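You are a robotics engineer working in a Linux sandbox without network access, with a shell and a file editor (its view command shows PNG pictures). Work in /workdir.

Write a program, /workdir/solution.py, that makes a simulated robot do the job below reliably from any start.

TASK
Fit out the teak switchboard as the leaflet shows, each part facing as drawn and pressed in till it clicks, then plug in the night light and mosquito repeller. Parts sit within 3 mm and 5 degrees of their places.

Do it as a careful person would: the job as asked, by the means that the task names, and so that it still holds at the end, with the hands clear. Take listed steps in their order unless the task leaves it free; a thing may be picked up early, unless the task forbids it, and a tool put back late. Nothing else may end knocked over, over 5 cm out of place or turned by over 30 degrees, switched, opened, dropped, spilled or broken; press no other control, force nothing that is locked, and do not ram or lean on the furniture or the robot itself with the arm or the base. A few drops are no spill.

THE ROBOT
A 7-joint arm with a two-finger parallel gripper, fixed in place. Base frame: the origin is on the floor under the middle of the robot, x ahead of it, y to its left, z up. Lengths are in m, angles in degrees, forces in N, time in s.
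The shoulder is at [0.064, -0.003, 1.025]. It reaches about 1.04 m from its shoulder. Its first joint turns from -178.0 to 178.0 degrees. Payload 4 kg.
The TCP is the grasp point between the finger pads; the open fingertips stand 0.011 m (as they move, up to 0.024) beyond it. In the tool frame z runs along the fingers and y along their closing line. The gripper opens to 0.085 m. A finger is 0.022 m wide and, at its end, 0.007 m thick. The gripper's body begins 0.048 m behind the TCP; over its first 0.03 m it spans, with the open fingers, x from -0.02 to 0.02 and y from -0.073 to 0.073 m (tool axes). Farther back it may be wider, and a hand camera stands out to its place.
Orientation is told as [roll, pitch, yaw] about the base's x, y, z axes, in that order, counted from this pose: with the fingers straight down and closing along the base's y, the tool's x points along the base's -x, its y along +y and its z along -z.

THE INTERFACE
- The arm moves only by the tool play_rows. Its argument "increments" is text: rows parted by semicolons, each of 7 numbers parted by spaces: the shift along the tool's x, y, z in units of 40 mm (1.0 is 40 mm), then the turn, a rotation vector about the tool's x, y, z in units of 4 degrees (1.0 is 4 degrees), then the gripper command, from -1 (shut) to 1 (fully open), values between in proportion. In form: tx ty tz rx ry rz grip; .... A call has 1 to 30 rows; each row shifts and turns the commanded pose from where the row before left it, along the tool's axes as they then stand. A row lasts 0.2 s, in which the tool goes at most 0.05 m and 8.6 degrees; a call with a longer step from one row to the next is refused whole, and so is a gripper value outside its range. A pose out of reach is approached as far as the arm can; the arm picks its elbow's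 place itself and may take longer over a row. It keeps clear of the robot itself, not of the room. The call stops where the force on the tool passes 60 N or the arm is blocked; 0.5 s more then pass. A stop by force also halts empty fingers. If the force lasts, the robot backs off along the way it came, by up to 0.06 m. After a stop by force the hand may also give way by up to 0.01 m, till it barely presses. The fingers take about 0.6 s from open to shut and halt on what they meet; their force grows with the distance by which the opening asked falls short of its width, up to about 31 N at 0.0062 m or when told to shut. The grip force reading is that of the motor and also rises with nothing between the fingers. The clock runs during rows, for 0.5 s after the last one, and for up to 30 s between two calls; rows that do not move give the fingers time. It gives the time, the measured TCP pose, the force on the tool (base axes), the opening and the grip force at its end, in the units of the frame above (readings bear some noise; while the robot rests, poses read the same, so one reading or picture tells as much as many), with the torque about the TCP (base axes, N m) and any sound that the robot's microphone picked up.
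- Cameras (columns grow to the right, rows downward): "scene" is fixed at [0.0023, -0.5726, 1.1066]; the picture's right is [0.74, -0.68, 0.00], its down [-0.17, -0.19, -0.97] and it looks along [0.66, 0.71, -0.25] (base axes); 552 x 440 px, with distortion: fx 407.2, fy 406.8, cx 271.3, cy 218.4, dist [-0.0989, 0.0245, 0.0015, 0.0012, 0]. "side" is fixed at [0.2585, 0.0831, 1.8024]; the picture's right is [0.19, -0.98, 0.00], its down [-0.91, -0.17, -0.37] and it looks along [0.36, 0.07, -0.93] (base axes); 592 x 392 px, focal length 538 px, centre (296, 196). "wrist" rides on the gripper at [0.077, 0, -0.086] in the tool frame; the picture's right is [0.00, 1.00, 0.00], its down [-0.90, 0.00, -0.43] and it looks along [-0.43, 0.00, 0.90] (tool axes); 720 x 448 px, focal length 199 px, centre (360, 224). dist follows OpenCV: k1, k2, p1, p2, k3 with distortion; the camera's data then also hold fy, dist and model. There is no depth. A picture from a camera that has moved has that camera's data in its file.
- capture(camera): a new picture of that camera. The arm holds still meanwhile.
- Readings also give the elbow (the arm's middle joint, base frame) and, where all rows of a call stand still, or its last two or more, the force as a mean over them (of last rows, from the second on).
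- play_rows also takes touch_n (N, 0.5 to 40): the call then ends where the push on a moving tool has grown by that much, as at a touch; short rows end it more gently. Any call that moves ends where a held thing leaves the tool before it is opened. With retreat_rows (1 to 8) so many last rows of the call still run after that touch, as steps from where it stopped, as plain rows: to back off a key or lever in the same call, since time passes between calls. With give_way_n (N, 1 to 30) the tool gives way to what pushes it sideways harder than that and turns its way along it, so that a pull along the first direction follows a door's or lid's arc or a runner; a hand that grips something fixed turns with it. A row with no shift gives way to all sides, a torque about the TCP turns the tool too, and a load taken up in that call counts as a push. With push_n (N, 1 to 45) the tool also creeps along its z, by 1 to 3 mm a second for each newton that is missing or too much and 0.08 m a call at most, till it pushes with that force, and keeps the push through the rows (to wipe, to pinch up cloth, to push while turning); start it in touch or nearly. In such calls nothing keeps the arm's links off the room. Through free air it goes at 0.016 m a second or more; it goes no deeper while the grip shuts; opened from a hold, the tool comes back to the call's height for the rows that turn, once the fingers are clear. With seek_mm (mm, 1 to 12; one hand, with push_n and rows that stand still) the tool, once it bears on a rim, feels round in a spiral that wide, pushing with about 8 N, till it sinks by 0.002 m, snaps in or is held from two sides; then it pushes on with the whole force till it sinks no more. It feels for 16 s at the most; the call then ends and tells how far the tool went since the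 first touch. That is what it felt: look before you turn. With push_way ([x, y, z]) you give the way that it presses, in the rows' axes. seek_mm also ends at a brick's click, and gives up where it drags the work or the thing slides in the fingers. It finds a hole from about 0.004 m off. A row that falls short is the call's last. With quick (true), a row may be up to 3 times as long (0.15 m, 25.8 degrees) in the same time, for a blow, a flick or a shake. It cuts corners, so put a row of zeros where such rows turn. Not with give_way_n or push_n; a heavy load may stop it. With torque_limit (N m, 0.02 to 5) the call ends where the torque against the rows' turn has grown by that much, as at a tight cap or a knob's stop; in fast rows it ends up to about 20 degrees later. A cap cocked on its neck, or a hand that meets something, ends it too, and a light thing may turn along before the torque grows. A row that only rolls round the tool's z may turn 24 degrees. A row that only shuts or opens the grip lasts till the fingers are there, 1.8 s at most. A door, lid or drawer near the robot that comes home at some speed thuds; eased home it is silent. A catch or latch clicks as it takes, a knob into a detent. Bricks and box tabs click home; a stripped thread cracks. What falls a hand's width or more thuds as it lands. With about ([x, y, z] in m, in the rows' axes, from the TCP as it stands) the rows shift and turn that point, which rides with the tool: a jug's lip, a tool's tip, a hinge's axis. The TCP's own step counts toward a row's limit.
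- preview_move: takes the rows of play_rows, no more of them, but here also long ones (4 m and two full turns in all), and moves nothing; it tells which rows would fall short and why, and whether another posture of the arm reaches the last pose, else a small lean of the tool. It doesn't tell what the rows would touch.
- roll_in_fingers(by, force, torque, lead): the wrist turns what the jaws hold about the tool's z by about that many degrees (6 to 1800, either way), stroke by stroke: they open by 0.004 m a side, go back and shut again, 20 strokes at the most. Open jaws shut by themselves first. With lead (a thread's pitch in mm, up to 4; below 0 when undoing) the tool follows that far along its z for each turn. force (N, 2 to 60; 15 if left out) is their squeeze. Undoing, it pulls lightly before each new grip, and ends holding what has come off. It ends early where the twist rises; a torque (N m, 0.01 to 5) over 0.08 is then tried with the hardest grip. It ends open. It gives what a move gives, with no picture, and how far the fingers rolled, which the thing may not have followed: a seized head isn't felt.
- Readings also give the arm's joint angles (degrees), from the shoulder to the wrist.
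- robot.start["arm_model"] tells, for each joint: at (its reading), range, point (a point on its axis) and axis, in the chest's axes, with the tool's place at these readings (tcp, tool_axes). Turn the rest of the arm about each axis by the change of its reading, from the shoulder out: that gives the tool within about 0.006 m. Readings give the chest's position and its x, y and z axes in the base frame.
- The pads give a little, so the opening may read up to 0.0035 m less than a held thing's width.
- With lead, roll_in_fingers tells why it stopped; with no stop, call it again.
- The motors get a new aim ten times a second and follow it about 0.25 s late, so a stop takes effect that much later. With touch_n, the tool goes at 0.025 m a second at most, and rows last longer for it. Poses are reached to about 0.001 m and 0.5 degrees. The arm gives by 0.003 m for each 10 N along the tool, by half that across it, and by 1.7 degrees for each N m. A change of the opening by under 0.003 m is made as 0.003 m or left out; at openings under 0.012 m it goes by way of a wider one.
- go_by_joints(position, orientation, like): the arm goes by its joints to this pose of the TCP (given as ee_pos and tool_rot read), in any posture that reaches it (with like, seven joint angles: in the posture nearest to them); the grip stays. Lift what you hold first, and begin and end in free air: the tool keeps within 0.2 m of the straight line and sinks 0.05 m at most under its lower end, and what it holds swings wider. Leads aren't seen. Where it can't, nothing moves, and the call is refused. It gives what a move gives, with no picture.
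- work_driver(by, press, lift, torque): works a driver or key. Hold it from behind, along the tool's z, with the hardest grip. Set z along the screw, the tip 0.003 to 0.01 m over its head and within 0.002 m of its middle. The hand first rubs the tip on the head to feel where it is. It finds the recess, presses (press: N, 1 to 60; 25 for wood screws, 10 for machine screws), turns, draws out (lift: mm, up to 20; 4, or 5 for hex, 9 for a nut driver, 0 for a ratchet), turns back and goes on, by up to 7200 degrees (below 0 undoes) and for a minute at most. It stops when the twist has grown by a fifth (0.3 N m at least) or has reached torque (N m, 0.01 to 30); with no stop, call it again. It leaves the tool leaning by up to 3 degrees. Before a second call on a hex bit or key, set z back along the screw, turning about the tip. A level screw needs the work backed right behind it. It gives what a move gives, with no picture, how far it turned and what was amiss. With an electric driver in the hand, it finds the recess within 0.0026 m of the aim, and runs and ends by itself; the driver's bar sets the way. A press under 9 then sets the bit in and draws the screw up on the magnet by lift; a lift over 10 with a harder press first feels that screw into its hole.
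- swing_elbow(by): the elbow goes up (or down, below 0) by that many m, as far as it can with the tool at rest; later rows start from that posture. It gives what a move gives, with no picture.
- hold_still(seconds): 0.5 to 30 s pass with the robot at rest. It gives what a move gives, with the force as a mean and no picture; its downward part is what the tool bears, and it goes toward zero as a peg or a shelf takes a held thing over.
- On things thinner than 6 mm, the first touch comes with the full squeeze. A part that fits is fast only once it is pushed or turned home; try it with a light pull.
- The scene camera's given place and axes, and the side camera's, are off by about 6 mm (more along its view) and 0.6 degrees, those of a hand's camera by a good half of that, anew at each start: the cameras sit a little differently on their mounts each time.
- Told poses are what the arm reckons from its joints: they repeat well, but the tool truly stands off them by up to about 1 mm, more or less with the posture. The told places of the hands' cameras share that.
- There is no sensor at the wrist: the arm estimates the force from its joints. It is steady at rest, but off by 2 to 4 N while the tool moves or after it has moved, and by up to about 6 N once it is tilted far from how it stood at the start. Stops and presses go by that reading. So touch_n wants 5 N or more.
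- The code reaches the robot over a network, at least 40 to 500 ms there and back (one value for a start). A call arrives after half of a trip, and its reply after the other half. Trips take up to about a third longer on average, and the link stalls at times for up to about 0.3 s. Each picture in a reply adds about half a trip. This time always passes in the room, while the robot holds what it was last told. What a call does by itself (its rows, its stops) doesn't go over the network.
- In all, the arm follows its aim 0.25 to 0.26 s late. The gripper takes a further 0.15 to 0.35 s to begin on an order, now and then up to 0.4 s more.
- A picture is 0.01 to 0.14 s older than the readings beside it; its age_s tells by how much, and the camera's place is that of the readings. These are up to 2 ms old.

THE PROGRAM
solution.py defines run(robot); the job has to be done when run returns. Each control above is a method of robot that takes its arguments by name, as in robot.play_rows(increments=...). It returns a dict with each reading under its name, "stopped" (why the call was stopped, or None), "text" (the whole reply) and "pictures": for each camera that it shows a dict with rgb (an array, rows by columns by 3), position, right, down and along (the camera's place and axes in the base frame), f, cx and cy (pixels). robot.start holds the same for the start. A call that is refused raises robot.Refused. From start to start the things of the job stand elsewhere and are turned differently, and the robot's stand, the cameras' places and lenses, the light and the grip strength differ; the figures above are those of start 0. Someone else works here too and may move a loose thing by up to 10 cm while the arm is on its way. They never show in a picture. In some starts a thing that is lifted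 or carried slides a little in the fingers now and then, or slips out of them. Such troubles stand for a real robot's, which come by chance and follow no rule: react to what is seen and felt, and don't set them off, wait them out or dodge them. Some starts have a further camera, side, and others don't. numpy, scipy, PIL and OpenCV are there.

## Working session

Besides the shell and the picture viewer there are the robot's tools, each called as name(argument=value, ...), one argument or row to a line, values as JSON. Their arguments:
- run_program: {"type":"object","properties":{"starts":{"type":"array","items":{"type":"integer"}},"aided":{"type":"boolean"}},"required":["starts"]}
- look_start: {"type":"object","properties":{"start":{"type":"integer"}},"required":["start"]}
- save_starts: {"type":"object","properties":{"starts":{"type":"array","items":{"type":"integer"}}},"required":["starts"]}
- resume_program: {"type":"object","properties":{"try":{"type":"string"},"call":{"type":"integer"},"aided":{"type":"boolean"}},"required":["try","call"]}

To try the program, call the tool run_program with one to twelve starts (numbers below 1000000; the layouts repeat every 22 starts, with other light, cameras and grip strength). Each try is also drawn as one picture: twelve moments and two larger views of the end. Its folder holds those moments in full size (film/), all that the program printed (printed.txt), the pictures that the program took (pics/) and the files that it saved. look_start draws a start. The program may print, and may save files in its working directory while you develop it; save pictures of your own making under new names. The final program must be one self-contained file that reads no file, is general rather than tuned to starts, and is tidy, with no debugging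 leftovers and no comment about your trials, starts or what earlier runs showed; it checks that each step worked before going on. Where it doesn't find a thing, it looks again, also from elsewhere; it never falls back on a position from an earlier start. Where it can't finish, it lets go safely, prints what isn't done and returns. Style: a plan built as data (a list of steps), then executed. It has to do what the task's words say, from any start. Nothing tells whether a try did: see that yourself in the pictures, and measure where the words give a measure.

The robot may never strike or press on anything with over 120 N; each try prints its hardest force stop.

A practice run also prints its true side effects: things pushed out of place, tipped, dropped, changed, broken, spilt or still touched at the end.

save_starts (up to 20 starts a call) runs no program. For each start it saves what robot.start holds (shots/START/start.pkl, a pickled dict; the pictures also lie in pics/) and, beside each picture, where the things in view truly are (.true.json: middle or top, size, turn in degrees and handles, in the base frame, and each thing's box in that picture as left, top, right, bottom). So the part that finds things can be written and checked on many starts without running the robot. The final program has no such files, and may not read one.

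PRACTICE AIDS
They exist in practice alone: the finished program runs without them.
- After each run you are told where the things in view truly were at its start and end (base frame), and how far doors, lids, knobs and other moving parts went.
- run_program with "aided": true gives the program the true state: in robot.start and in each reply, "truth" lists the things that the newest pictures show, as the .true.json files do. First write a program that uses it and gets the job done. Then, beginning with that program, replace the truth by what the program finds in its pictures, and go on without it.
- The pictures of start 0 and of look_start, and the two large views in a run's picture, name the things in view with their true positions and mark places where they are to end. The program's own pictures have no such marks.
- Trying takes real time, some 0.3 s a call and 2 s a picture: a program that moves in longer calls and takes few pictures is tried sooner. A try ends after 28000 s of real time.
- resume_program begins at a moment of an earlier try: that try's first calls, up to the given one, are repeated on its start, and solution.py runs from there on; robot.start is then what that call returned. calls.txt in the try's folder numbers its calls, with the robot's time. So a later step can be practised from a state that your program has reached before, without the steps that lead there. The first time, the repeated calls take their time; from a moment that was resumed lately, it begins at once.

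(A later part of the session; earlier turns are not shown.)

View /workdir/v/sides0.png

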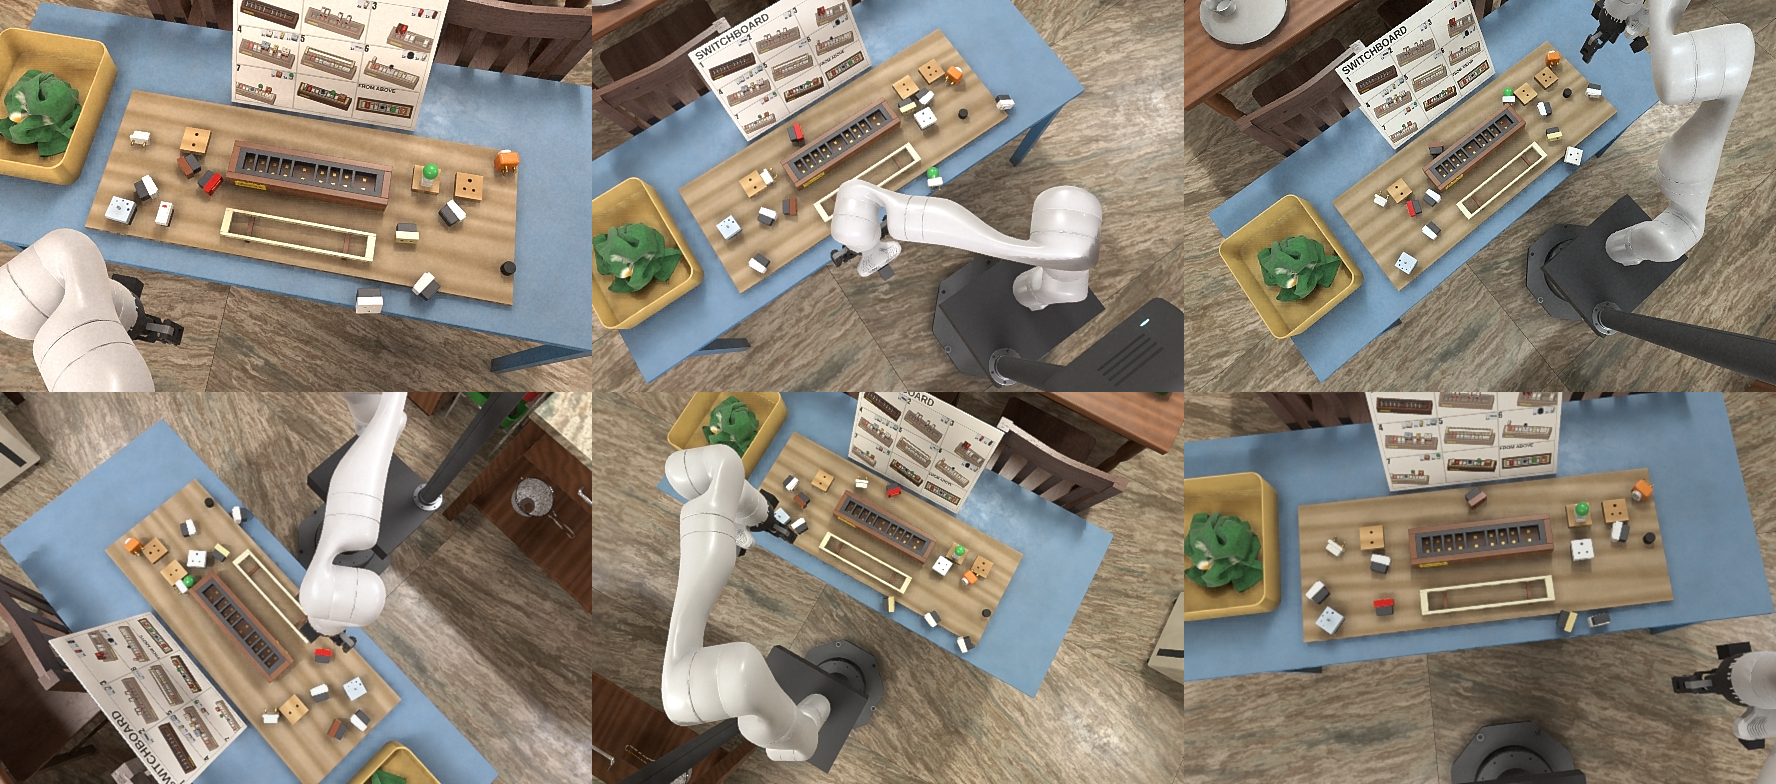

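View /workdir/v/sides1.png

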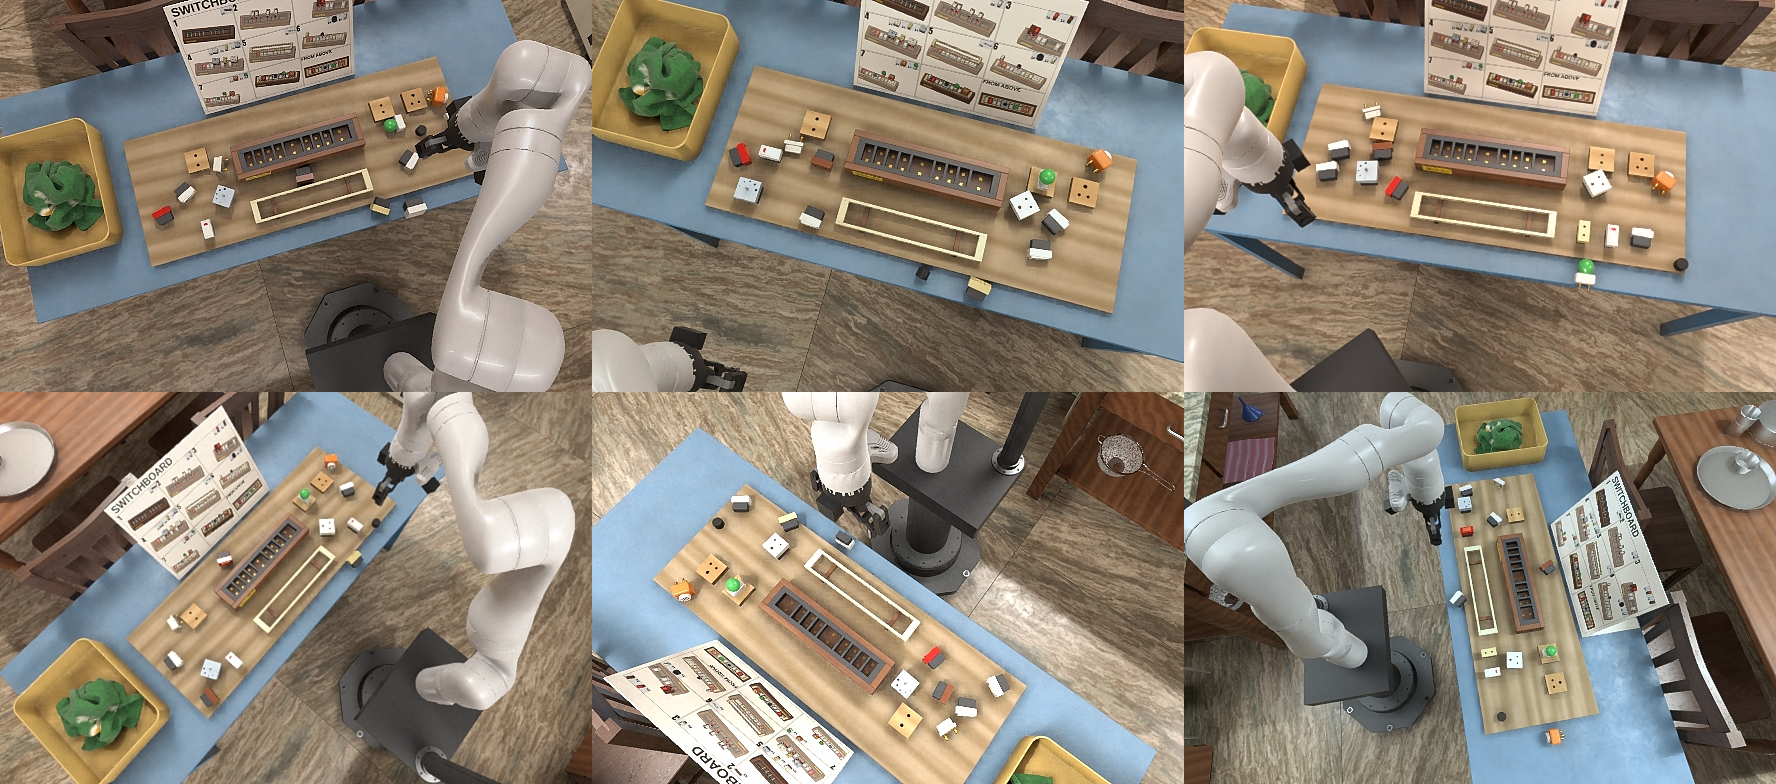

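```bash
cd /workdir; cat > tab.py <<'E'
import json,pickle,glob
for s in range(22):
    st=pickle.load(open(f'shots/{s}/start.pkl','rb'))
    seen={}
    for f in glob.glob(f'shots/{s}/pics/*.true.json'):
        for t in json.load(open(f))['things']:
            seen[(t['name'],tuple(t['centre']))]=t
    print('START',s,st['ee_pos'],st['tool_rot'],'sh',st['arm_model']['point'][1],st['chest position'],len(seen))
    print('   '+'; '.join(f"{t['name'].split()[0][:5]} {t['centre'][0]:.2f},{t['centre'][1]:.2f},{t['centre'][2]:.3f} y{t['yaw']:.0f} t{t['tilt']}" for k,t in sorted(seen.items())))
E
python3 tab.py
```

```text
START 0 [0.3234, 0.3273, 1.0092] [0.1, -0.1, -0.1] sh [0.0641, -0.0034, 0.0] [-0.0001, 0.0001, 1.0248] 14
   cover 0.59,0.14,0.761 y-90 t0; fan 0.57,0.51,0.770 y-96 t0; fuse 0.70,0.40,0.758 y-46 t85; indic 0.67,0.34,0.758 y64 t85; mosqu 0.83,-0.27,0.767 y14 t90; night 0.76,-0.10,0.782 y-90 t0; porce 0.74,0.52,0.758 y1 t102; regul 0.60,-0.28,0.756 y-176 t0; rocke 0.53,-0.13,0.758 y-148 t90; rocke 0.58,0.41,0.767 y-90 t0; rocke 0.63,0.47,0.758 y129 t90; rocke 0.69,-0.17,0.758 y134 t90; three 0.48,-0.02,0.757 y102 t79; two-p 0.63,-0.08,0.758 y7 t85
START 1 [0.3548, 0.308, 1.0189] [0.1, 0.1, -0.1] sh [0.0639, -0.0037, 0.0] [-0.0002, -0.0001, 1.0247] 16
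   cover 0.54,0.19,0.761 y-90 t0; fan 0.64,0.56,0.770 y-87 t0; fuse 0.60,0.40,0.758 y59 t85; indic 0.77,0.28,0.758 y73 t85; mosqu 0.66,-0.18,0.767 y-73 t90; night 0.45,0.03,0.749 y156 t83; porce 0.70,0.40,0.758 y90 t102; regul 0.55,-0.14,0.756 y-156 t0; rocke 0.51,0.55,0.758 y-69 t90; rocke 0.52,-0.26,0.754 y-86 t81; rocke 0.61,0.47,0.758 y123 t90; rocke 0.66,-0.08,0.758 y7 t90; switc 0.65,0.19,0.749 y-90 t0; teak 0.67,0.19,0.769 y-90 t0; three 0.60,-0.04,0.765 y-94 t0; two-p 0.66,-0.02,0.758 y-8 t85
START 2 [0.5023, -0.2239, 1.0004] [-0.1, 0.0, 0.2] sh [0.0597, -0.0054, 0.0] [0.0001, 0.0, 1.0248] 16
   cover 0.44,0.14,0.761 y-90 t0; fan 0.42,0.51,0.770 y20 t0; fuse 0.64,0.23,0.758 y147 t85; indic 0.54,0.40,0.758 y-111 t85; mosqu 0.64,-0.25,0.767 y-31 t90; night 0.63,-0.05,0.761 y143 t83; porce 0.62,0.46,0.758 y112 t102; regul 0.53,-0.21,0.756 y-27 t0; rocke 0.45,0.40,0.758 y-81 t90; rocke 0.48,-0.28,0.758 y-52 t90; rocke 0.53,-0.11,0.758 y-116 t90; rocke 0.53,0.34,0.758 y102 t90; switc 0.55,0.14,0.749 y-90 t0; teak 0.57,0.14,0.769 y-90 t0; three 0.36,-0.07,0.760 y-54 t17; two-p 0.45,-0.08,0.758 y-27 t85
START 3 [0.4847, 0.2455, 1.0374] [0.0, 0.0, 0.0] sh [0.0614, -0.0052, 0.0] [0.0002, -0.0001, 1.0247] 16
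   cover 0.49,0.09,0.761 y-90 t0; fan 0.50,0.42,0.770 y166 t0; fuse 0.61,0.47,0.758 y108 t85; indic 0.51,0.30,0.758 y42 t85; mosqu 0.69,-0.29,0.767 y-82 t90; night 0.66,-0.11,0.761 y-4 t83; porce 0.71,0.32,0.758 y47 t102; regul 0.45,-0.26,0.756 y-33 t0; rocke 0.41,-0.17,0.752 y-180 t75; rocke 0.55,-0.23,0.758 y-25 t90; rocke 0.55,0.49,0.758 y-177 t90; rocke 0.58,0.37,0.758 y63 t90; switc 0.60,0.09,0.749 y-90 t0; teak 0.62,0.09,0.769 y-90 t0; three 0.58,-0.14,0.765 y134 t0; two-p 0.52,-0.11,0.758 y10 t85
START 4 [0.4619, 0.2863, 1.036] [0.0, 0.0, 0.0] sh [0.0625, -0.0047, 0.0] [0.0001, 0.0001, 1.0247] 16
   cover 0.54,0.09,0.761 y-90 t0; fan 0.53,0.40,0.770 y73 t0; fuse 0.62,0.38,0.758 y-13 t85; indic 0.80,0.13,0.758 y48 t85; mosqu 0.66,-0.23,0.767 y156 t90; night 0.71,-0.15,0.782 y-90 t0; porce 0.77,0.23,0.758 y-159 t102; regul 0.58,-0.33,0.756 y-50 t0; rocke 0.46,-0.31,0.754 y-169 t101; rocke 0.48,-0.18,0.758 y-44 t90; rocke 0.54,0.34,0.758 y-118 t90; rocke 0.65,0.44,0.758 y78 t90; switc 0.65,0.09,0.749 y-90 t0; teak 0.67,0.09,0.769 y-90 t0; three 0.65,-0.13,0.765 y-5 t0; two-p 0.46,-0.04,0.752 y-180 t81
START 5 [0.3518, -0.2961, 1.0522] [0.0, -0.2, 0.0] sh [0.0563, -0.0039, 0.0] [0.0, -0.0, 1.025] 14
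   cover 0.59,0.04,0.761 y-90 t0; fan 0.57,0.41,0.770 y-40 t0; fuse 0.83,0.04,0.758 y29 t85; indic 0.59,0.28,0.758 y-180 t85; mosqu 0.80,-0.37,0.767 y125 t90; night 0.76,-0.20,0.782 y-90 t0; porce 0.75,0.39,0.758 y139 t102; regul 0.68,-0.37,0.756 y103 t0; rocke 0.50,-0.21,0.754 y-172 t175; rocke 0.64,0.43,0.758 y-140 t90; rocke 0.69,0.28,0.758 y157 t90; rocke 0.70,-0.30,0.758 y-112 t90; three 0.67,-0.20,0.765 y-90 t0; two-p 0.51,-0.14,0.753 y163 t93
START 6 [0.5179, -0.1642, 1.0399] [0.0, 0.0, 0.0] sh [0.0605, -0.0053, 0.0] [-0.0, -0.0, 1.0248] 16
   cover 0.54,0.09,0.761 y-90 t0; fan 0.59,0.30,0.770 y-34 t0; fuse 0.59,0.09,0.758 y-3 t85; indic 0.59,0.47,0.758 y-167 t85; mosqu 0.70,-0.30,0.767 y-117 t90; night 0.66,-0.18,0.761 y-88 t83; porce 0.68,0.29,0.758 y70 t102; regul 0.62,-0.24,0.756 y-5 t0; rocke 0.53,0.36,0.767 y-90 t0; rocke 0.56,-0.18,0.758 y39 t90; rocke 0.63,-0.33,0.758 y-174 t90; rocke 0.64,0.40,0.758 y27 t90; switc 0.65,0.09,0.749 y-90 t0; teak 0.67,0.09,0.769 y-90 t0; three 0.44,-0.15,0.757 y89 t79; two-p 0.47,-0.07,0.754 y-171 t103
START 7 [0.2609, 0.3784, 1.0468] [0.0, 0.0, 0.0] sh [0.0647, -0.0026, 0.0] [-0.0001, -0.0001, 1.025] 14
   cover 0.59,0.14,0.761 y-90 t0; fan 0.58,0.49,0.770 y-90 t0; fuse 0.69,0.36,0.758 y-4 t85; indic 0.65,0.54,0.758 y126 t85; mosqu 0.83,-0.21,0.767 y-40 t90; night 0.76,-0.10,0.782 y-90 t0; porce 0.70,0.43,0.758 y-175 t102; regul 0.51,0.09,0.748 y76 t90; rocke 0.56,0.35,0.758 y-9 t90; rocke 0.61,-0.13,0.758 y6 t90; rocke 0.67,0.47,0.767 y0 t0; rocke 0.68,-0.15,0.758 y146 t90; three 0.69,-0.07,0.765 y41 t0; two-p 0.50,-0.02,0.750 y170 t65
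START 8 [0.2103, 0.4084, 1.0189] [-0.1, -0.1, 0.1] sh [0.065, -0.002, 0.0] [-0.0001, 0.0002, 1.0247] 14
   cover 0.49,0.27,0.761 y-45 t0; fan 0.34,0.49,0.770 y55 t0; fuse 0.40,0.53,0.758 y-120 t85; indic 0.38,0.43,0.758 y-67 t85; mosqu 0.85,0.09,0.767 y14 t90; night 0.59,0.04,0.749 y-135 t83; porce 0.43,0.63,0.758 y-111 t102; regul 0.76,-0.07,0.756 y147 t0; rocke 0.27,0.56,0.758 y-119 t90; rocke 0.32,0.59,0.758 y-115 t90; rocke 0.68,0.07,0.767 y-45 t0; rocke 0.73,0.03,0.758 y-138 t90; three 0.73,0.17,0.765 y77 t0; two-p 0.64,0.11,0.765 y-45 t0
START 9 [0.4778, -0.2589, 1.0038] [0.0, 0.0, 0.0] sh [0.0587, -0.0052, 0.0] [-0.0001, 0.0002, 1.025] 16
   cover 0.54,0.04,0.761 y-90 t0; fan 0.56,0.38,0.770 y26 t0; fuse 0.51,0.44,0.758 y82 t85; indic 0.77,0.11,0.758 y-33 t85; mosqu 0.74,-0.37,0.767 y132 t90; night 0.71,-0.20,0.782 y-90 t0; porce 0.74,0.35,0.758 y76 t102; regul 0.48,-0.29,0.756 y-173 t0; rocke 0.53,-0.23,0.767 y-90 t0; rocke 0.53,0.32,0.767 y-90 t0; rocke 0.63,-0.33,0.758 y152 t90; rocke 0.66,0.43,0.758 y82 t90; switc 0.65,0.04,0.749 y-90 t0; teak 0.67,0.04,0.769 y-90 t0; three 0.59,-0.17,0.765 y-47 t0; two-p 0.46,-0.15,0.751 y177 t64
START 10 [0.4549, 0.0686, 1.0933] [0.1, 0.0, 0.1] sh [0.057, -0.0045, 0.0] [0.0002, 0.0001, 1.0247] 16
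   cover 0.49,0.09,0.761 y-90 t0; fan 0.60,0.30,0.770 y-93 t0; fuse 0.56,0.38,0.758 y-82 t85; indic 0.51,0.32,0.758 y79 t85; mosqu 0.74,-0.26,0.767 y54 t90; night 0.66,-0.15,0.782 y-90 t0; porce 0.62,0.44,0.758 y-110 t102; regul 0.56,-0.32,0.756 y110 t0; rocke 0.40,-0.03,0.754 y-177 t175; rocke 0.47,0.47,0.758 y150 t90; rocke 0.48,-0.31,0.758 y37 t90; rocke 0.55,0.44,0.758 y-152 t90; switc 0.60,0.09,0.749 y-90 t0; teak 0.62,0.09,0.769 y-90 t0; three 0.52,-0.15,0.765 y-94 t0; two-p 0.45,-0.17,0.758 y59 t85
START 11 [0.3827, 0.1939, 1.0959] [0.1, 0.0, 0.0] sh [0.06, -0.0054, 0.0] [-0.0001, -0.0, 1.0249] 16
   cover 0.49,0.14,0.761 y-90 t0; fan 0.49,0.47,0.770 y-90 t0; fuse 0.73,0.18,0.758 y-64 t85; indic 0.48,0.35,0.766 y-90 t0; mosqu 0.62,-0.34,0.756 y-91 t90; night 0.66,-0.10,0.782 y-90 t0; porce 0.62,0.55,0.758 y44 t102; regul 0.48,-0.26,0.756 y-177 t0; rocke 0.41,0.12,0.754 y-166 t96; rocke 0.48,-0.14,0.767 y-90 t0; rocke 0.50,0.53,0.758 y-79 t90; rocke 0.58,0.39,0.758 y-148 t90; switc 0.60,0.14,0.749 y-90 t0; teak 0.62,0.14,0.769 y-90 t0; three 0.55,-0.11,0.765 y80 t0; two-p 0.48,-0.07,0.765 y-90 t0
START 12 [0.4595, -0.0144, 1.0763] [0.0, -0.1, 0.0] sh [0.0644, 0.0031, 0.0] [0.0001, -0.0001, 1.0249] 16
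   cover 0.59,0.09,0.761 y-90 t0; fan 0.66,0.46,0.770 y-178 t0; fuse 0.65,0.33,0.758 y8 t85; indic 0.58,0.30,0.766 y-90 t0; mosqu 0.73,-0.33,0.767 y-154 t90; night 0.51,-0.07,0.755 y180 t105; porce 0.72,0.31,0.758 y-151 t102; regul 0.61,-0.37,0.748 y-176 t87; rocke 0.52,-0.02,0.756 y-169 t100; rocke 0.58,-0.18,0.767 y-90 t0; rocke 0.58,0.36,0.767 y-90 t0; rocke 0.69,0.39,0.758 y128 t90; switc 0.70,0.09,0.749 y-90 t0; teak 0.72,0.09,0.769 y-90 t0; three 0.69,-0.15,0.765 y-106 t0; two-p 0.60,-0.12,0.758 y132 t85
START 13 [0.3118, 0.3249, 1.0752] [0.0, 0.0, 0.0] sh [0.0642, -0.0034, 0.0] [-0.0001, -0.0001, 1.0248] 14
   cover 0.54,0.04,0.761 y-90 t0; fan 0.54,0.37,0.770 y-161 t0; fuse 0.59,0.26,0.758 y-160 t85; indic 0.53,0.26,0.766 y-90 t0; mosqu 0.70,-0.37,0.767 y-46 t90; night 0.47,-0.22,0.756 y180 t108; porce 0.66,0.34,0.758 y-51 t102; regul 0.62,-0.35,0.756 y-46 t0; rocke 0.46,-0.28,0.754 y180 t67; rocke 0.53,0.32,0.767 y-90 t0; rocke 0.55,-0.20,0.758 y43 t90; rocke 0.64,0.40,0.758 y84 t90; three 0.62,-0.20,0.765 y-90 t0; two-p 0.46,-0.08,0.753 y170 t114
START 14 [0.3913, 0.2416, 1.1089] [0.0, 0.0, 0.0] sh [0.0626, -0.0047, 0.0] [-0.0001, -0.0001, 1.0248] 16
   cover 0.49,0.14,0.761 y-90 t0; fan 0.47,0.44,0.770 y-153 t0; fuse 0.53,0.54,0.758 y162 t85; indic 0.74,0.13,0.758 y41 t85; mosqu 0.74,-0.19,0.767 y-86 t90; night 0.66,-0.10,0.782 y-90 t0; porce 0.63,0.48,0.758 y14 t102; regul 0.56,-0.26,0.756 y21 t0; rocke 0.43,-0.13,0.758 y158 t90; rocke 0.46,-0.29,0.758 y156 t90; rocke 0.48,0.34,0.758 y-20 t90; rocke 0.57,0.47,0.767 y0 t0; switc 0.60,0.14,0.749 y-90 t0; teak 0.62,0.14,0.769 y-90 t0; three 0.57,-0.10,0.765 y-90 t0; two-p 0.43,-0.07,0.758 y-94 t85
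START 15 [0.444, -0.086, 1.0637] [0.0, 0.0, 0.0] sh [0.0608, -0.0053, 0.0] [0.0002, -0.0001, 1.0249] 16
   cover 0.49,0.19,0.761 y-90 t0; fan 0.51,0.55,0.770 y-125 t0; fuse 0.58,0.46,0.758 y120 t85; indic 0.51,0.39,0.758 y-156 t85; mosqu 0.71,-0.14,0.767 y-24 t90; night 0.66,-0.06,0.782 y-90 t0; porce 0.74,0.35,0.758 y-58 t102; regul 0.55,-0.24,0.756 y108 t0; rocke 0.46,0.46,0.758 y115 t90; rocke 0.53,-0.19,0.758 y-82 t90; rocke 0.57,0.52,0.767 y0 t0; rocke 0.67,0.00,0.758 y-72 t90; switc 0.60,0.19,0.749 y-90 t0; teak 0.62,0.19,0.769 y-90 t0; three 0.51,-0.07,0.765 y-84 t0; two-p 0.41,0.00,0.752 y180 t78
START 16 [0.2544, 0.3828, 1.0374] [0.0, 0.0, 0.0] sh [0.0648, -0.0025, 0.0] [0.0001, 0.0001, 1.025] 14
   cover 0.44,0.19,0.761 y-90 t0; fan 0.43,0.54,0.770 y-90 t0; fuse 0.66,0.26,0.758 y60 t85; indic 0.43,0.41,0.766 y-90 t0; mosqu 0.58,-0.18,0.773 y160 t5; night 0.61,-0.06,0.782 y-90 t0; porce 0.57,0.58,0.758 y31 t102; regul 0.44,-0.13,0.756 y159 t0; rocke 0.46,-0.02,0.758 y118 t90; rocke 0.48,-0.11,0.758 y-24 t90; rocke 0.48,0.53,0.758 y180 t90; rocke 0.50,0.47,0.758 y-84 t90; three 0.36,0.03,0.760 y-34 t18; two-p 0.35,-0.05,0.746 y176 t85
START 17 [0.4561, -0.0685, 1.0815] [0.0, 0.0, 0.0] sh [0.0612, -0.0052, 0.0] [0.0002, -0.0, 1.0248] 16
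   cover 0.54,0.04,0.761 y-90 t0; fan 0.56,0.41,0.770 y150 t0; fuse 0.64,0.29,0.758 y94 t85; indic 0.66,0.43,0.758 y-114 t85; mosqu 0.66,-0.28,0.767 y158 t90; night 0.71,-0.20,0.782 y-90 t0; porce 0.77,0.23,0.758 y-88 t102; regul 0.49,-0.35,0.756 y-93 t0; rocke 0.52,0.24,0.758 y-137 t90; rocke 0.53,-0.23,0.767 y-90 t0; rocke 0.53,0.32,0.767 y-90 t0; rocke 0.66,-0.36,0.758 y68 t90; switc 0.65,0.04,0.749 y-90 t0; teak 0.67,0.04,0.769 y-90 t0; three 0.57,-0.18,0.765 y-110 t0; two-p 0.46,-0.07,0.753 y165 t90
START 18 [0.4499, -0.0027, 1.0521] [0.0, 0.0, -0.1] sh [0.0644, 0.003, 0.0] [0.0, 0.0001, 1.0247] 16
   cover 0.49,0.04,0.761 y-90 t0; fan 0.48,0.39,0.770 y-90 t0; fuse 0.60,0.29,0.758 y114 t85; indic 0.52,0.24,0.758 y35 t85; mosqu 0.70,-0.35,0.767 y-172 t90; night 0.66,-0.20,0.782 y-90 t0; porce 0.75,0.33,0.758 y141 t102; regul 0.58,-0.36,0.756 y-56 t0; rocke 0.51,0.31,0.758 y-176 t90; rocke 0.55,0.33,0.758 y-3 t90; rocke 0.57,-0.21,0.758 y-174 t90; rocke 0.69,0.02,0.758 y180 t90; switc 0.60,0.04,0.749 y-90 t0; teak 0.62,0.04,0.769 y-90 t0; three 0.43,-0.16,0.765 y-79 t0; two-p 0.41,-0.09,0.753 y-164 t89
START 19 [0.5128, -0.18, 1.0226] [0.0, -0.1, 0.0] sh [0.0603, -0.0054, 0.0] [0.0, 0.0002, 1.0249] 16
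   cover 0.54,0.14,0.761 y-90 t0; fan 0.53,0.53,0.770 y55 t0; fuse 0.65,0.45,0.758 y-65 t85; indic 0.57,0.36,0.758 y10 t85; mosqu 0.77,-0.19,0.767 y-99 t90; night 0.71,-0.10,0.782 y-90 t0; porce 0.78,0.42,0.758 y77 t102; regul 0.60,-0.18,0.756 y26 t0; rocke 0.53,-0.14,0.767 y-90 t0; rocke 0.57,0.46,0.758 y-124 t90; rocke 0.61,0.36,0.758 y180 t90; rocke 0.66,-0.28,0.758 y-14 t90; switc 0.65,0.14,0.749 y-90 t0; teak 0.67,0.14,0.769 y-90 t0; three 0.44,-0.14,0.757 y101 t79; two-p 0.62,-0.10,0.758 y66 t85
START 20 [0.2836, 0.3617, 1.081] [0.0, 0.0, -0.1] sh [0.0646, -0.0028, 0.0] [-0.0001, -0.0001, 1.0247] 14
   cover 0.54,0.14,0.761 y-90 t0; fan 0.55,0.49,0.770 y-123 t0; fuse 0.63,0.36,0.758 y-75 t85; indic 0.59,0.18,0.758 y-172 t85; mosqu 0.79,0.05,0.767 y71 t90; night 0.71,-0.10,0.782 y-90 t0; porce 0.75,0.45,0.758 y-67 t102; regul 0.49,-0.24,0.756 y-111 t0; rocke 0.46,-0.09,0.752 y180 t75; rocke 0.50,-0.18,0.758 y-87 t90; rocke 0.56,0.40,0.758 y134 t90; rocke 0.78,0.21,0.758 y88 t90; three 0.65,-0.07,0.765 y-63 t0; two-p 0.55,-0.05,0.758 y-175 t85
START 21 [0.388, 0.2166, 1.0602] [-0.1, -0.2, 0.1] sh [0.061, -0.0053, 0.0] [-0.0, -0.0001, 1.0248] 16
   cover 0.49,0.04,0.761 y-90 t0; fan 0.51,0.39,0.770 y-6 t0; fuse 0.74,0.10,0.758 y-44 t85; indic 0.50,0.23,0.758 y23 t85; mosqu 0.75,-0.32,0.767 y-165 t90; night 0.66,-0.20,0.782 y-90 t0; porce 0.75,0.23,0.758 y-50 t102; regul 0.43,-0.35,0.756 y-124 t0; rocke 0.43,-0.13,0.758 y2 t90; rocke 0.52,0.32,0.758 y96 t90; rocke 0.59,0.28,0.758 y-109 t90; rocke 0.71,0.00,0.758 y-150 t90; switc 0.60,0.04,0.749 y-90 t0; teak 0.62,0.04,0.769 y-90 t0; three 0.58,-0.23,0.765 y-151 t0; two-p 0.50,-0.17,0.758 y-97 t85
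```

look_start(
  start=1,
)

```text
time_s: 0.0
ee_pos: [0.3548, 0.308, 1.0189]
tool_rot: [0.1, 0.1, -0.1]
contact_force: [0.0, 0.0, 0.0]
wrist_torque: [0.0, 0.0, 0.0]
opening: 0.0851
finger_force: 0.0
joint angles: [46.3, 17.7, 0.5, 90.4, -0.3, 72.0, 134.2]
elbow: [0.1519, 0.089, 1.4261]
chest position: [-0.0002, -0.0001, 1.0247]
chest axes: [[1.0, 0.0, 0.0], [0.0, 1.0, 0.0], [0.0, 0.0, 1.0]]
pictures: runs/003_start1/pics/000_scene.png, runs/003_start1/pics/000_wrist.png, runs/003_start1/pics/000_side.png
```

View /workdir/runs/003_start1/pics/000_side.png

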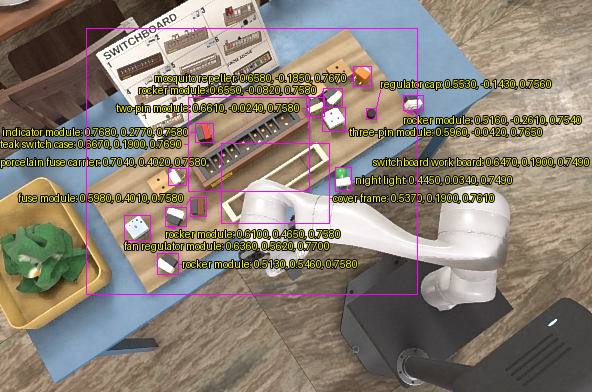

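```bash
cd /workdir; python3 -c "
import json
for t in json.load(open('shots/1/pics/000_side.true.json'))['things']+json.load(open('shots/1/pics/000_scene.true.json'))['things']: print(t)
" | sort | uniq | cut -c1-260; python3 -c "
from PIL import Image
import os
for g in range(4):
    W=Image.new('RGB',(552*3,440*2))
    for i in range(6):
        s=g*6+i
        p=f'shots/{s}/pics/000_scene.png'
        if os.path.exists(p): 
            im=Image.open(p); W.paste(im,((i%3)*552,(i//3)*440))
    W.save(f'v/scenes{g}.png')
"
```

```text
{'name': 'cover frame', 'centre': [0.537, 0.19, 0.761], 'size': [0.312, 0.059, 0.012], 'yaw': -90.0, 'tilt': 0, 'foot_top_z': [0.755, 0.767], 'box': [221, 143, 329, 223]}
{'name': 'cover frame', 'centre': [0.537, 0.19, 0.761], 'size': [0.312, 0.059, 0.012], 'yaw': -90.0, 'tilt': 0, 'foot_top_z': [0.755, 0.767], 'box': [230, 232, 305, 286]}
{'name': 'fan regulator module', 'centre': [0.636, 0.562, 0.77], 'size': [0.047, 0.045, 0.047], 'yaw': -87.0, 'tilt': 0, 'foot_top_z': [0.747, 0.794], 'box': [124, 215, 150, 240]}
{'name': 'fan regulator module', 'centre': [0.636, 0.562, 0.77], 'size': [0.047, 0.045, 0.047], 'yaw': -87.0, 'tilt': 0, 'foot_top_z': [0.747, 0.794], 'box': [125, 298, 160, 328]}
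{'name': 'fuse module', 'centre': [0.598, 0.401, 0.758], 'size': [0.023, 0.045, 0.036], 'yaw': 59.0, 'tilt': 85, 'foot_top_z': [0.745, 0.771], 'box': [190, 197, 206, 216]}
{'name': 'fuse module', 'centre': [0.598, 0.401, 0.758], 'size': [0.023, 0.045, 0.036], 'yaw': 59.0, 'tilt': 85, 'foot_top_z': [0.745, 0.771], 'box': [192, 276, 217, 297]}
{'name': 'indicator module', 'centre': [0.768, 0.277, 0.758], 'size': [0.023, 0.045, 0.038], 'yaw': 73.0, 'tilt': 85, 'foot_top_z': [0.745, 0.771], 'box': [158, 246, 180, 263]}
{'name': 'indicator module', 'centre': [0.768, 0.277, 0.758], 'size': [0.023, 0.045, 0.038], 'yaw': 73.0, 'tilt': 85, 'foot_top_z': [0.745, 0.771], 'box': [195, 123, 213, 142]}
{'name': 'mosquito repeller', 'centre': [0.658, -0.185, 0.767], 'size': [0.04, 0.042, 0.05], 'yaw': -73.0, 'tilt': 90, 'foot_top_z': [0.747, 0.787], 'box': [276, 199, 291, 212]}
{'name': 'mosquito repeller', 'centre': [0.658, -0.185, 0.767], 'size': [0.04, 0.042, 0.05], 'yaw': -73.0, 'tilt': 90, 'foot_top_z': [0.747, 0.787], 'box': [353, 66, 371, 86]}
{'name': 'night light', 'centre': [0.445, 0.034, 0.749], 'size': [0.033, 0.04, 0.066], 'yaw': 156.0, 'tilt': 83, 'foot_top_z': [0.729, 0.77], 'box': [316, 235, 339, 252]}
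{'name': 'night light', 'centre': [0.445, 0.034, 0.749], 'size': [0.033, 0.04, 0.066], 'yaw': 156.0, 'tilt': 83, 'foot_top_z': [0.729, 0.77], 'box': [335, 167, 351, 191]}
{'name': 'porcelain fuse carrier', 'centre': [0.704, 0.402, 0.758], 'size': [0.021, 0.042, 0.038], 'yaw': 90.0, 'tilt': 102, 'foot_top_z': [0.744, 0.772], 'box': [151, 272, 172, 285]}
{'name': 'porcelain fuse carrier', 'centre': [0.704, 0.402, 0.758], 'size': [0.021, 0.042, 0.038], 'yaw': 90.0, 'tilt': 102, 'foot_top_z': [0.744, 0.772], 'box': [168, 168, 186, 185]}
{'name': 'regulator cap', 'centre': [0.553, -0.143, 0.756], 'size': [0.026, 0.026, 0.018], 'yaw': -156.0, 'tilt': 0, 'foot_top_z': [0.747, 0.765], 'box': [306, 213, 316, 222]}
{'name': 'regulator cap', 'centre': [0.553, -0.143, 0.756], 'size': [0.026, 0.026, 0.018], 'yaw': -156.0, 'tilt': 0, 'foot_top_z': [0.747, 0.765], 'box': [366, 108, 376, 119]}
{'name': 'rocker module', 'centre': [0.513, 0.546, 0.758], 'size': [0.023, 0.045, 0.04], 'yaw': -69.0, 'tilt': 90, 'foot_top_z': [0.747, 0.77], 'box': [157, 253, 178, 274]}
{'name': 'rocker module', 'centre': [0.513, 0.546, 0.758], 'size': [0.023, 0.045, 0.04], 'yaw': -69.0, 'tilt': 90, 'foot_top_z': [0.747, 0.77], 'box': [190, 316, 216, 336]}
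{'name': 'rocker module', 'centre': [0.516, -0.261, 0.754], 'size': [0.023, 0.045, 0.04], 'yaw': -86.0, 'tilt': 81, 'foot_top_z': [0.732, 0.777], 'box': [326, 204, 344, 213]}
{'name': 'rocker module', 'centre': [0.516, -0.261, 0.754], 'size': [0.023, 0.045, 0.04], 'yaw': -86.0, 'tilt': 81, 'foot_top_z': [0.732, 0.777], 'box': [403, 95, 423, 110]}
{'name': 'rocker module', 'centre': [0.61, 0.465, 0.758], 'size': [0.023, 0.045, 0.04], 'yaw': 123.0, 'tilt': 90, 'foot_top_z': [0.747, 0.77], 'box': [165, 207, 186, 226]}
{'name': 'rocker module', 'centre': [0.61, 0.465, 0.758], 'size': [0.023, 0.045, 0.04], 'yaw': 123.0, 'tilt': 90, 'foot_top_z': [0.747, 0.77], 'box': [171, 289, 194, 308]}
{'name': 'rocker module', 'centre': [0.655, -0.082, 0.758], 'size': [0.023, 0.045, 0.04], 'yaw': 7.0, 'tilt': 90, 'foot_top_z': [0.747, 0.77], 'box': [263, 212, 278, 224]}
{'name': 'rocker module', 'centre': [0.655, -0.082, 0.758], 'size': [0.023, 0.045, 0.04], 'yaw': 7.0, 'tilt': 90, 'foot_top_z': [0.747, 0.77], 'box': [323, 88, 342, 107]}
{'name': 'switchboard work board', 'centre': [0.647, 0.19, 0.749], 'size': [0.88, 0.34, 0.028], 'yaw': -90.0, 'tilt': 0, 'foot_top_z': [0.735, 0.763], 'box': [69, 201, 345, 366]}
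{'name': 'switchboard work board', 'centre': [0.647, 0.19, 0.749], 'size': [0.88, 0.34, 0.028], 'yaw': -90.0, 'tilt': 0, 'foot_top_z': [0.735, 0.763], 'box': [86, 28, 417, 294]}
{'name': 'teak switch case', 'centre': [0.667, 0.19, 0.769], 'size': [0.336, 0.088, 0.044], 'yaw': -90.0, 'tilt': 0, 'foot_top_z': [0.747, 0.791], 'box': [169, 215, 266, 280]}
{'name': 'teak switch case', 'centre': [0.667, 0.19, 0.769], 'size': [0.336, 0.088, 0.044], 'yaw': -90.0, 'tilt': 0, 'foot_top_z': [0.747, 0.791], 'box': [188, 97, 309, 191]}
{'name': 'three-pin module', 'centre': [0.596, -0.042, 0.765], 'size': [0.047, 0.045, 0.036], 'yaw': -94.0, 'tilt': 0, 'foot_top_z': [0.747, 0.783], 'box': [274, 213, 295, 231]}
{'name': 'three-pin module', 'centre': [0.596, -0.042, 0.765], 'size': [0.047, 0.045, 0.036], 'yaw': -94.0, 'tilt': 0, 'foot_top_z': [0.747, 0.783], 'box': [322, 107, 345, 131]}
{'name': 'two-pin module', 'centre': [0.661, -0.024, 0.758], 'size': [0.023, 0.045, 0.036], 'yaw': -8.0, 'tilt': 85, 'foot_top_z': [0.745, 0.771], 'box': [264, 218, 270, 228]}
{'name': 'two-pin module', 'centre': [0.661, -0.024, 0.758], 'size': [0.023, 0.045, 0.036], 'yaw': -8.0, 'tilt': 85, 'foot_top_z': [0.745, 0.771], 'box': [306, 97, 324, 116]}
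```

View /workdir/v/scenes1.png

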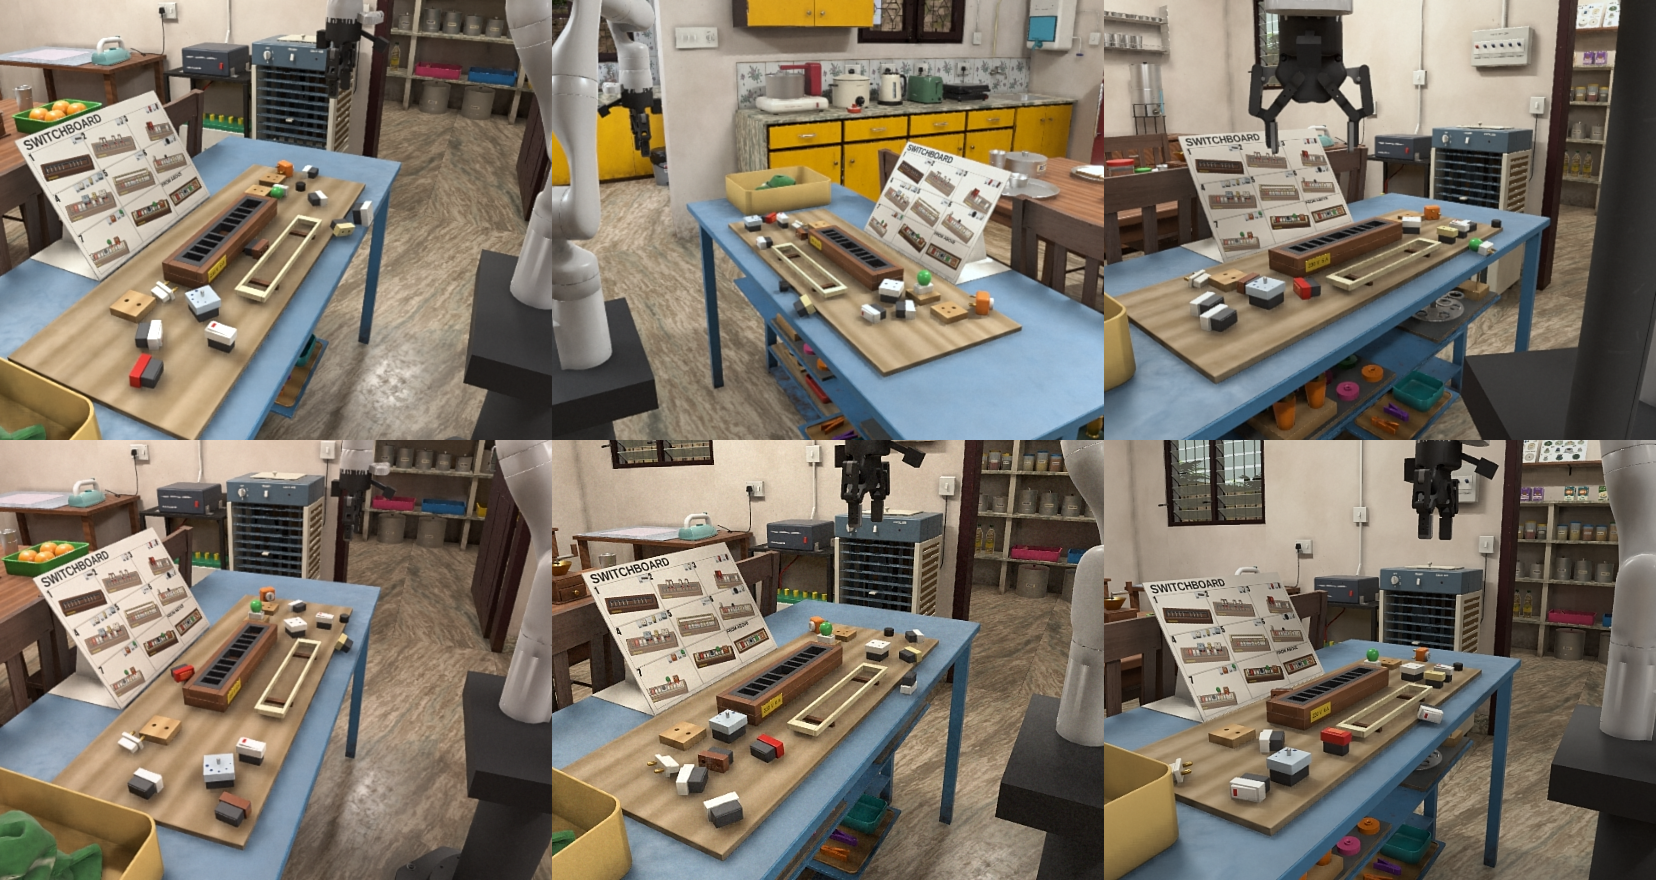

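```bash
cd /workdir; mkdir -p src; cat > src/xbase.py <<'E'
import numpy as np, time, pickle, os, sys
from scipy.spatial.transform import Rotation as Rot
R0=np.diag([-1.,1.,-1.])
def rpy2R(r): return Rot.from_euler('xyz',r,degrees=True).as_matrix()@R0
def R2rpy(R): return Rot.from_matrix(R@R0).as_euler('xyz',degrees=True)
def rows_to(p,R,p1,R1,grip,step=0.045,turn=8.0):
    rv=Rot.from_matrix(R.T@R1).as_rotvec()
    n=int(max(1,np.ceil(np.linalg.norm(p1-p)/step),np.ceil(np.degrees(np.linalg.norm(rv))/turn)))
    out=[]
    for i in range(n):
        Ri=R@Rot.from_rotvec(rv*i/n).as_matrix()
        out.append(list(Ri.T@(p1-p)/n/0.04)+list(np.degrees(rv)/n/4)+[grip])
    return out
def txt(rows): return '; '.join(' '.join(f'{v:.4f}' for v in r) for r in rows)
class X:
    def __init__(s,robot): s.r=robot; s.last=robot.start; s.grip=1; s.shots=[]
    @property
    def p(s): return np.array(s.last['ee_pos'])
    @property
    def R(s): return rpy2R(s.last['tool_rot'])
    def move(s,p1,R1=None,step=0.045,**k):
        R1=s.R if R1 is None else R1
        rows=rows_to(s.p,s.R,np.array(p1,float),R1,s.grip,step)
        for i in range(0,len(rows),30):
            s.last=s.r.play_rows(increments=txt(rows[i:i+30]),**k)
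        return s.last
    def setgrip(s,g,n=1):
        s.grip=g; s.last=s.r.play_rows(increments=txt([[0]*6+[g]]*n)); return s.last
    def cap(s,name,cam='wrist'):
        r=s.r.capture(camera=cam); pic=r['pictures'][cam]
        s.shots.append((name,pic,{k:v for k,v in r.items() if k!='pictures'}))
        pickle.dump(s.shots,open('shots.pkl','wb'))
        return r
E
cat src/xbase.py - > solution.py <<'E'
def run(robot):
    print(os.getcwd(), os.path.exists('/workdir/src'), os.cpu_count(), sys.version)
    print([a for a in dir(robot) if not a.startswith('_')])
    x=X(robot)
    r=x.move([0.55,0.14,1.05],rpy2R([0,-20,0]))
    print(r.keys(), list(r['pictures'].keys())); print(r['text'])
    r=x.cap('a'); print(r.keys()); print(r['text'])
    for i,(p,o) in enumerate([([0.70,0.14,0.98],[0,-30,0]),([0.72,0.14,0.92],[0,-30,0]),([0.69,0.14,0.87],[0,-30,0]),([0.69,0.04,0.87],[0,-30,0]),([0.69,0.24,0.87],[0,-30,0])]):
        r=x.move(p,rpy2R(o)); print(r['text'])
        x.cap(f'l{i}')
    x.cap('s','scene')
E
```

```text
(no output)
```

run_program(
  starts=[2],
  aided=true,
)

```text
start 2: the program ran to its end; ended at 14 s after 13 calls; force stops 0; side effects: none; picture: runs/004_start2/film.png
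truly, at the start (base frame, m): rocker module middle [0.452, 0.4, 0.758], turned -81.0 degrees; rocker module middle [0.529, 0.339, 0.758], turned 102.0 degrees; rocker module middle [0.529, -0.114, 0.758], turned -116.0 degrees; rocker module middle [0.477, -0.281, 0.758], turned -52.0 degrees; fuse module middle [0.644, 0.232, 0.758], turned 147.0 degrees; indicator module middle [0.539, 0.398, 0.758], turned -111.0 degrees; fan regulator module middle [0.422, 0.511, 0.77], turned 20.0 degrees; two-pin module middle [0.45, -0.08, 0.758], turned -27.0 degrees; three-pin module middle [0.357, -0.074, 0.76], turned -54.0 degrees; cover frame middle [0.437, 0.14, 0.761], turned -90.0 degrees; porcelain fuse carrier middle [0.623, 0.455, 0.758], turned 112.0 degrees; regulator cap middle [0.526, -0.212, 0.756], turned -27.0 degrees; night light middle [0.633, -0.052, 0.761], turned 143.0 degrees; mosquito repeller middle [0.642, -0.251, 0.767], turned -31.0 degrees; teak switch case middle [0.567, 0.14, 0.769], turned -90.0 degrees; switchboard work board middle [0.547, 0.14, 0.749], turned -90.0 degrees
truly, at the end (base frame, m): rocker module middle [0.452, 0.4, 0.758], turned -81.0 degrees; rocker module middle [0.529, 0.339, 0.758], turned 102.0 degrees; rocker module middle [0.529, -0.114, 0.758], turned -116.0 degrees; rocker module middle [0.477, -0.281, 0.758], turned -52.0 degrees; fuse module middle [0.644, 0.232, 0.758], turned 147.0 degrees; indicator module middle [0.539, 0.398, 0.758], turned -111.0 degrees; fan regulator module middle [0.422, 0.511, 0.77], turned 20.0 degrees; two-pin module middle [0.45, -0.08, 0.758], turned -27.0 degrees; three-pin module middle [0.357, -0.074, 0.76], turned -54.0 degrees; cover frame middle [0.437, 0.14, 0.761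], turned -90.0 degrees; porcelain fuse carrier middle [0.623, 0.455, 0.758], turned 112.0 degrees; regulator cap middle [0.526, -0.212, 0.756], turned -27.0 degrees; night light middle [0.633, -0.052, 0.761], turned 143.0 degrees; mosquito repeller middle [0.642, -0.251, 0.767], turned -31.0 degrees; leaflet middle [0.831, 0.123, 0.868], turned -89.0 degrees; teak switch case middle [0.567, 0.14, 0.769], turned -90.0 degrees
ng: 0.0851
finger_force: 0.1
joint angles: [66.6, 23.5, 67.8, 93.3, -23.8, 58.2, -175.2]
elbow: [0.1369, 0.155, 1.408]
joints allow a turn about the tool's z of: [30.0, -360.0]
chest position: [0.0001, 0.0, 1.0248]
chest axes: [[1.0, 0.0, 0.0], [0.0, 1.0, 0.0], [0.0, 0.0, 1.0]]
dict_keys(['stopped', 'text', 'taken', 'truth', 'pictures'])
taken
time_s: 5.1
ee_pos: [0.6993, 0.1389, 0.9782]
tool_rot: [-0.1, -29.7, -0.2]
contact_force: [-2.2, 0.4, -0.1]
wrist_torque: [-0.17, -0.36, 0.15]
opening: 0.0851
finger_force: 0.0
joint angles: [49.3, 41.9, 60.3, 85.1, -46.6, 46.1, -160.8]
elbow: [0.2519, 0.2111, 1.3339]
joints allow a turn about the tool's z of: [20.0, -360.0]
chest position: [0.0001, 0.0, 1.0248]
chest axes: [[1.0, 0.0, 0.0], [0.0, 1.0, 0.0], [0.0, 0.0, 1.0]]
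time_s: 6.9
ee_pos: [0.7203, 0.1403, 0.9208]
tool_rot: [-0.1, -30.2, 0.2]
contact_force: [-0.1, -0.3, 0.8]
wrist_torque: [-0.01, 0.03, 0.26]
opening: 0.0851
finger_force: 0.1
joint angles: [45.2, 46.7, 54.5, 86.0, -52.2, 39.5, -156.3]
elbow: [0.284, 0.2141, 1.3091]
joints allow a turn about the tool's z of: [30.0, -360.0]
chest position: [-0.0, -0.0001, 1.0248]
chest axes: [[1.0, 0.0, 0.0001], [0.0, 1.0, 0.0001], [-0.0001, -0.0001, 1.0]]
time_s: 8.7
ee_pos: [0.69, 0.1399, 0.8699]
tool_rot: [0.0, -30.3, 0.2]
contact_force: [0.4, 0.2, 1.4]
wrist_torque: [0.06, 0.11, 0.3]
opening: 0.0851
finger_force: 0.1
joint angles: [45.0, 46.3, 48.3, 95.5, -58.4, 29.0, -148.6]
elbow: [0.2829, 0.2121, 1.3119]
joints allow a turn about the tool's z of: [30.0, -360.0]
chest position: [0.0001, 0.0, 1.0248]
chest axes: [[1.0, 0.0, 0.0], [0.0, 1.0, 0.0], [0.0, 0.0, 1.0]]
time_s: 10.7
ee_pos: [0.6892, 0.0416, 0.8696]
tool_rot: [0.4, -29.6, -0.3]
contact_force: [-0.8, 0.9, -0.6]
wrist_torque: [-0.15, -0.19, 0.08]
opening: 0.0851
finger_force: 0.0
joint angles: [31.0, 42.6, 42.2, 98.6, -62.0, 28.5, -133.3]
elbow: [0.3101, 0.1419, 1.332]
joints allow a turn about the tool's z of: [50.0, -360.0]
chest position: [0.0001, 0.0, 1.0248]
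chest axes: [[1.0, 0.0, 0.0], [0.0, 1.0, 0.0], [0.0, 0.0, 1.0]]
time_s: 13.1
ee_pos: [0.6906, 0.2397, 0.8698]
tool_rot: [-0.1, -30.0, -0.1]
contact_force: [-1.8, 0.4, -1.7]
wrist_torque: [-0.19, -0.45, 0.21]
opening: 0.0851
finger_force: 0.1
joint angles: [56.2, 52.9, 55.0, 86.8, -53.0, 35.4, -167.3]
elbow: [0.255, 0.277, 1.2742]
joints allow a turn about the tool's z of: [10.0, -360.0]
chest position: [0.0001, 0.0, 1.0248]
chest axes: [[1.0, 0.0, 0.0], [0.0, 1.0, 0.0001], [0.0, -0.0001, 1.0]]
```

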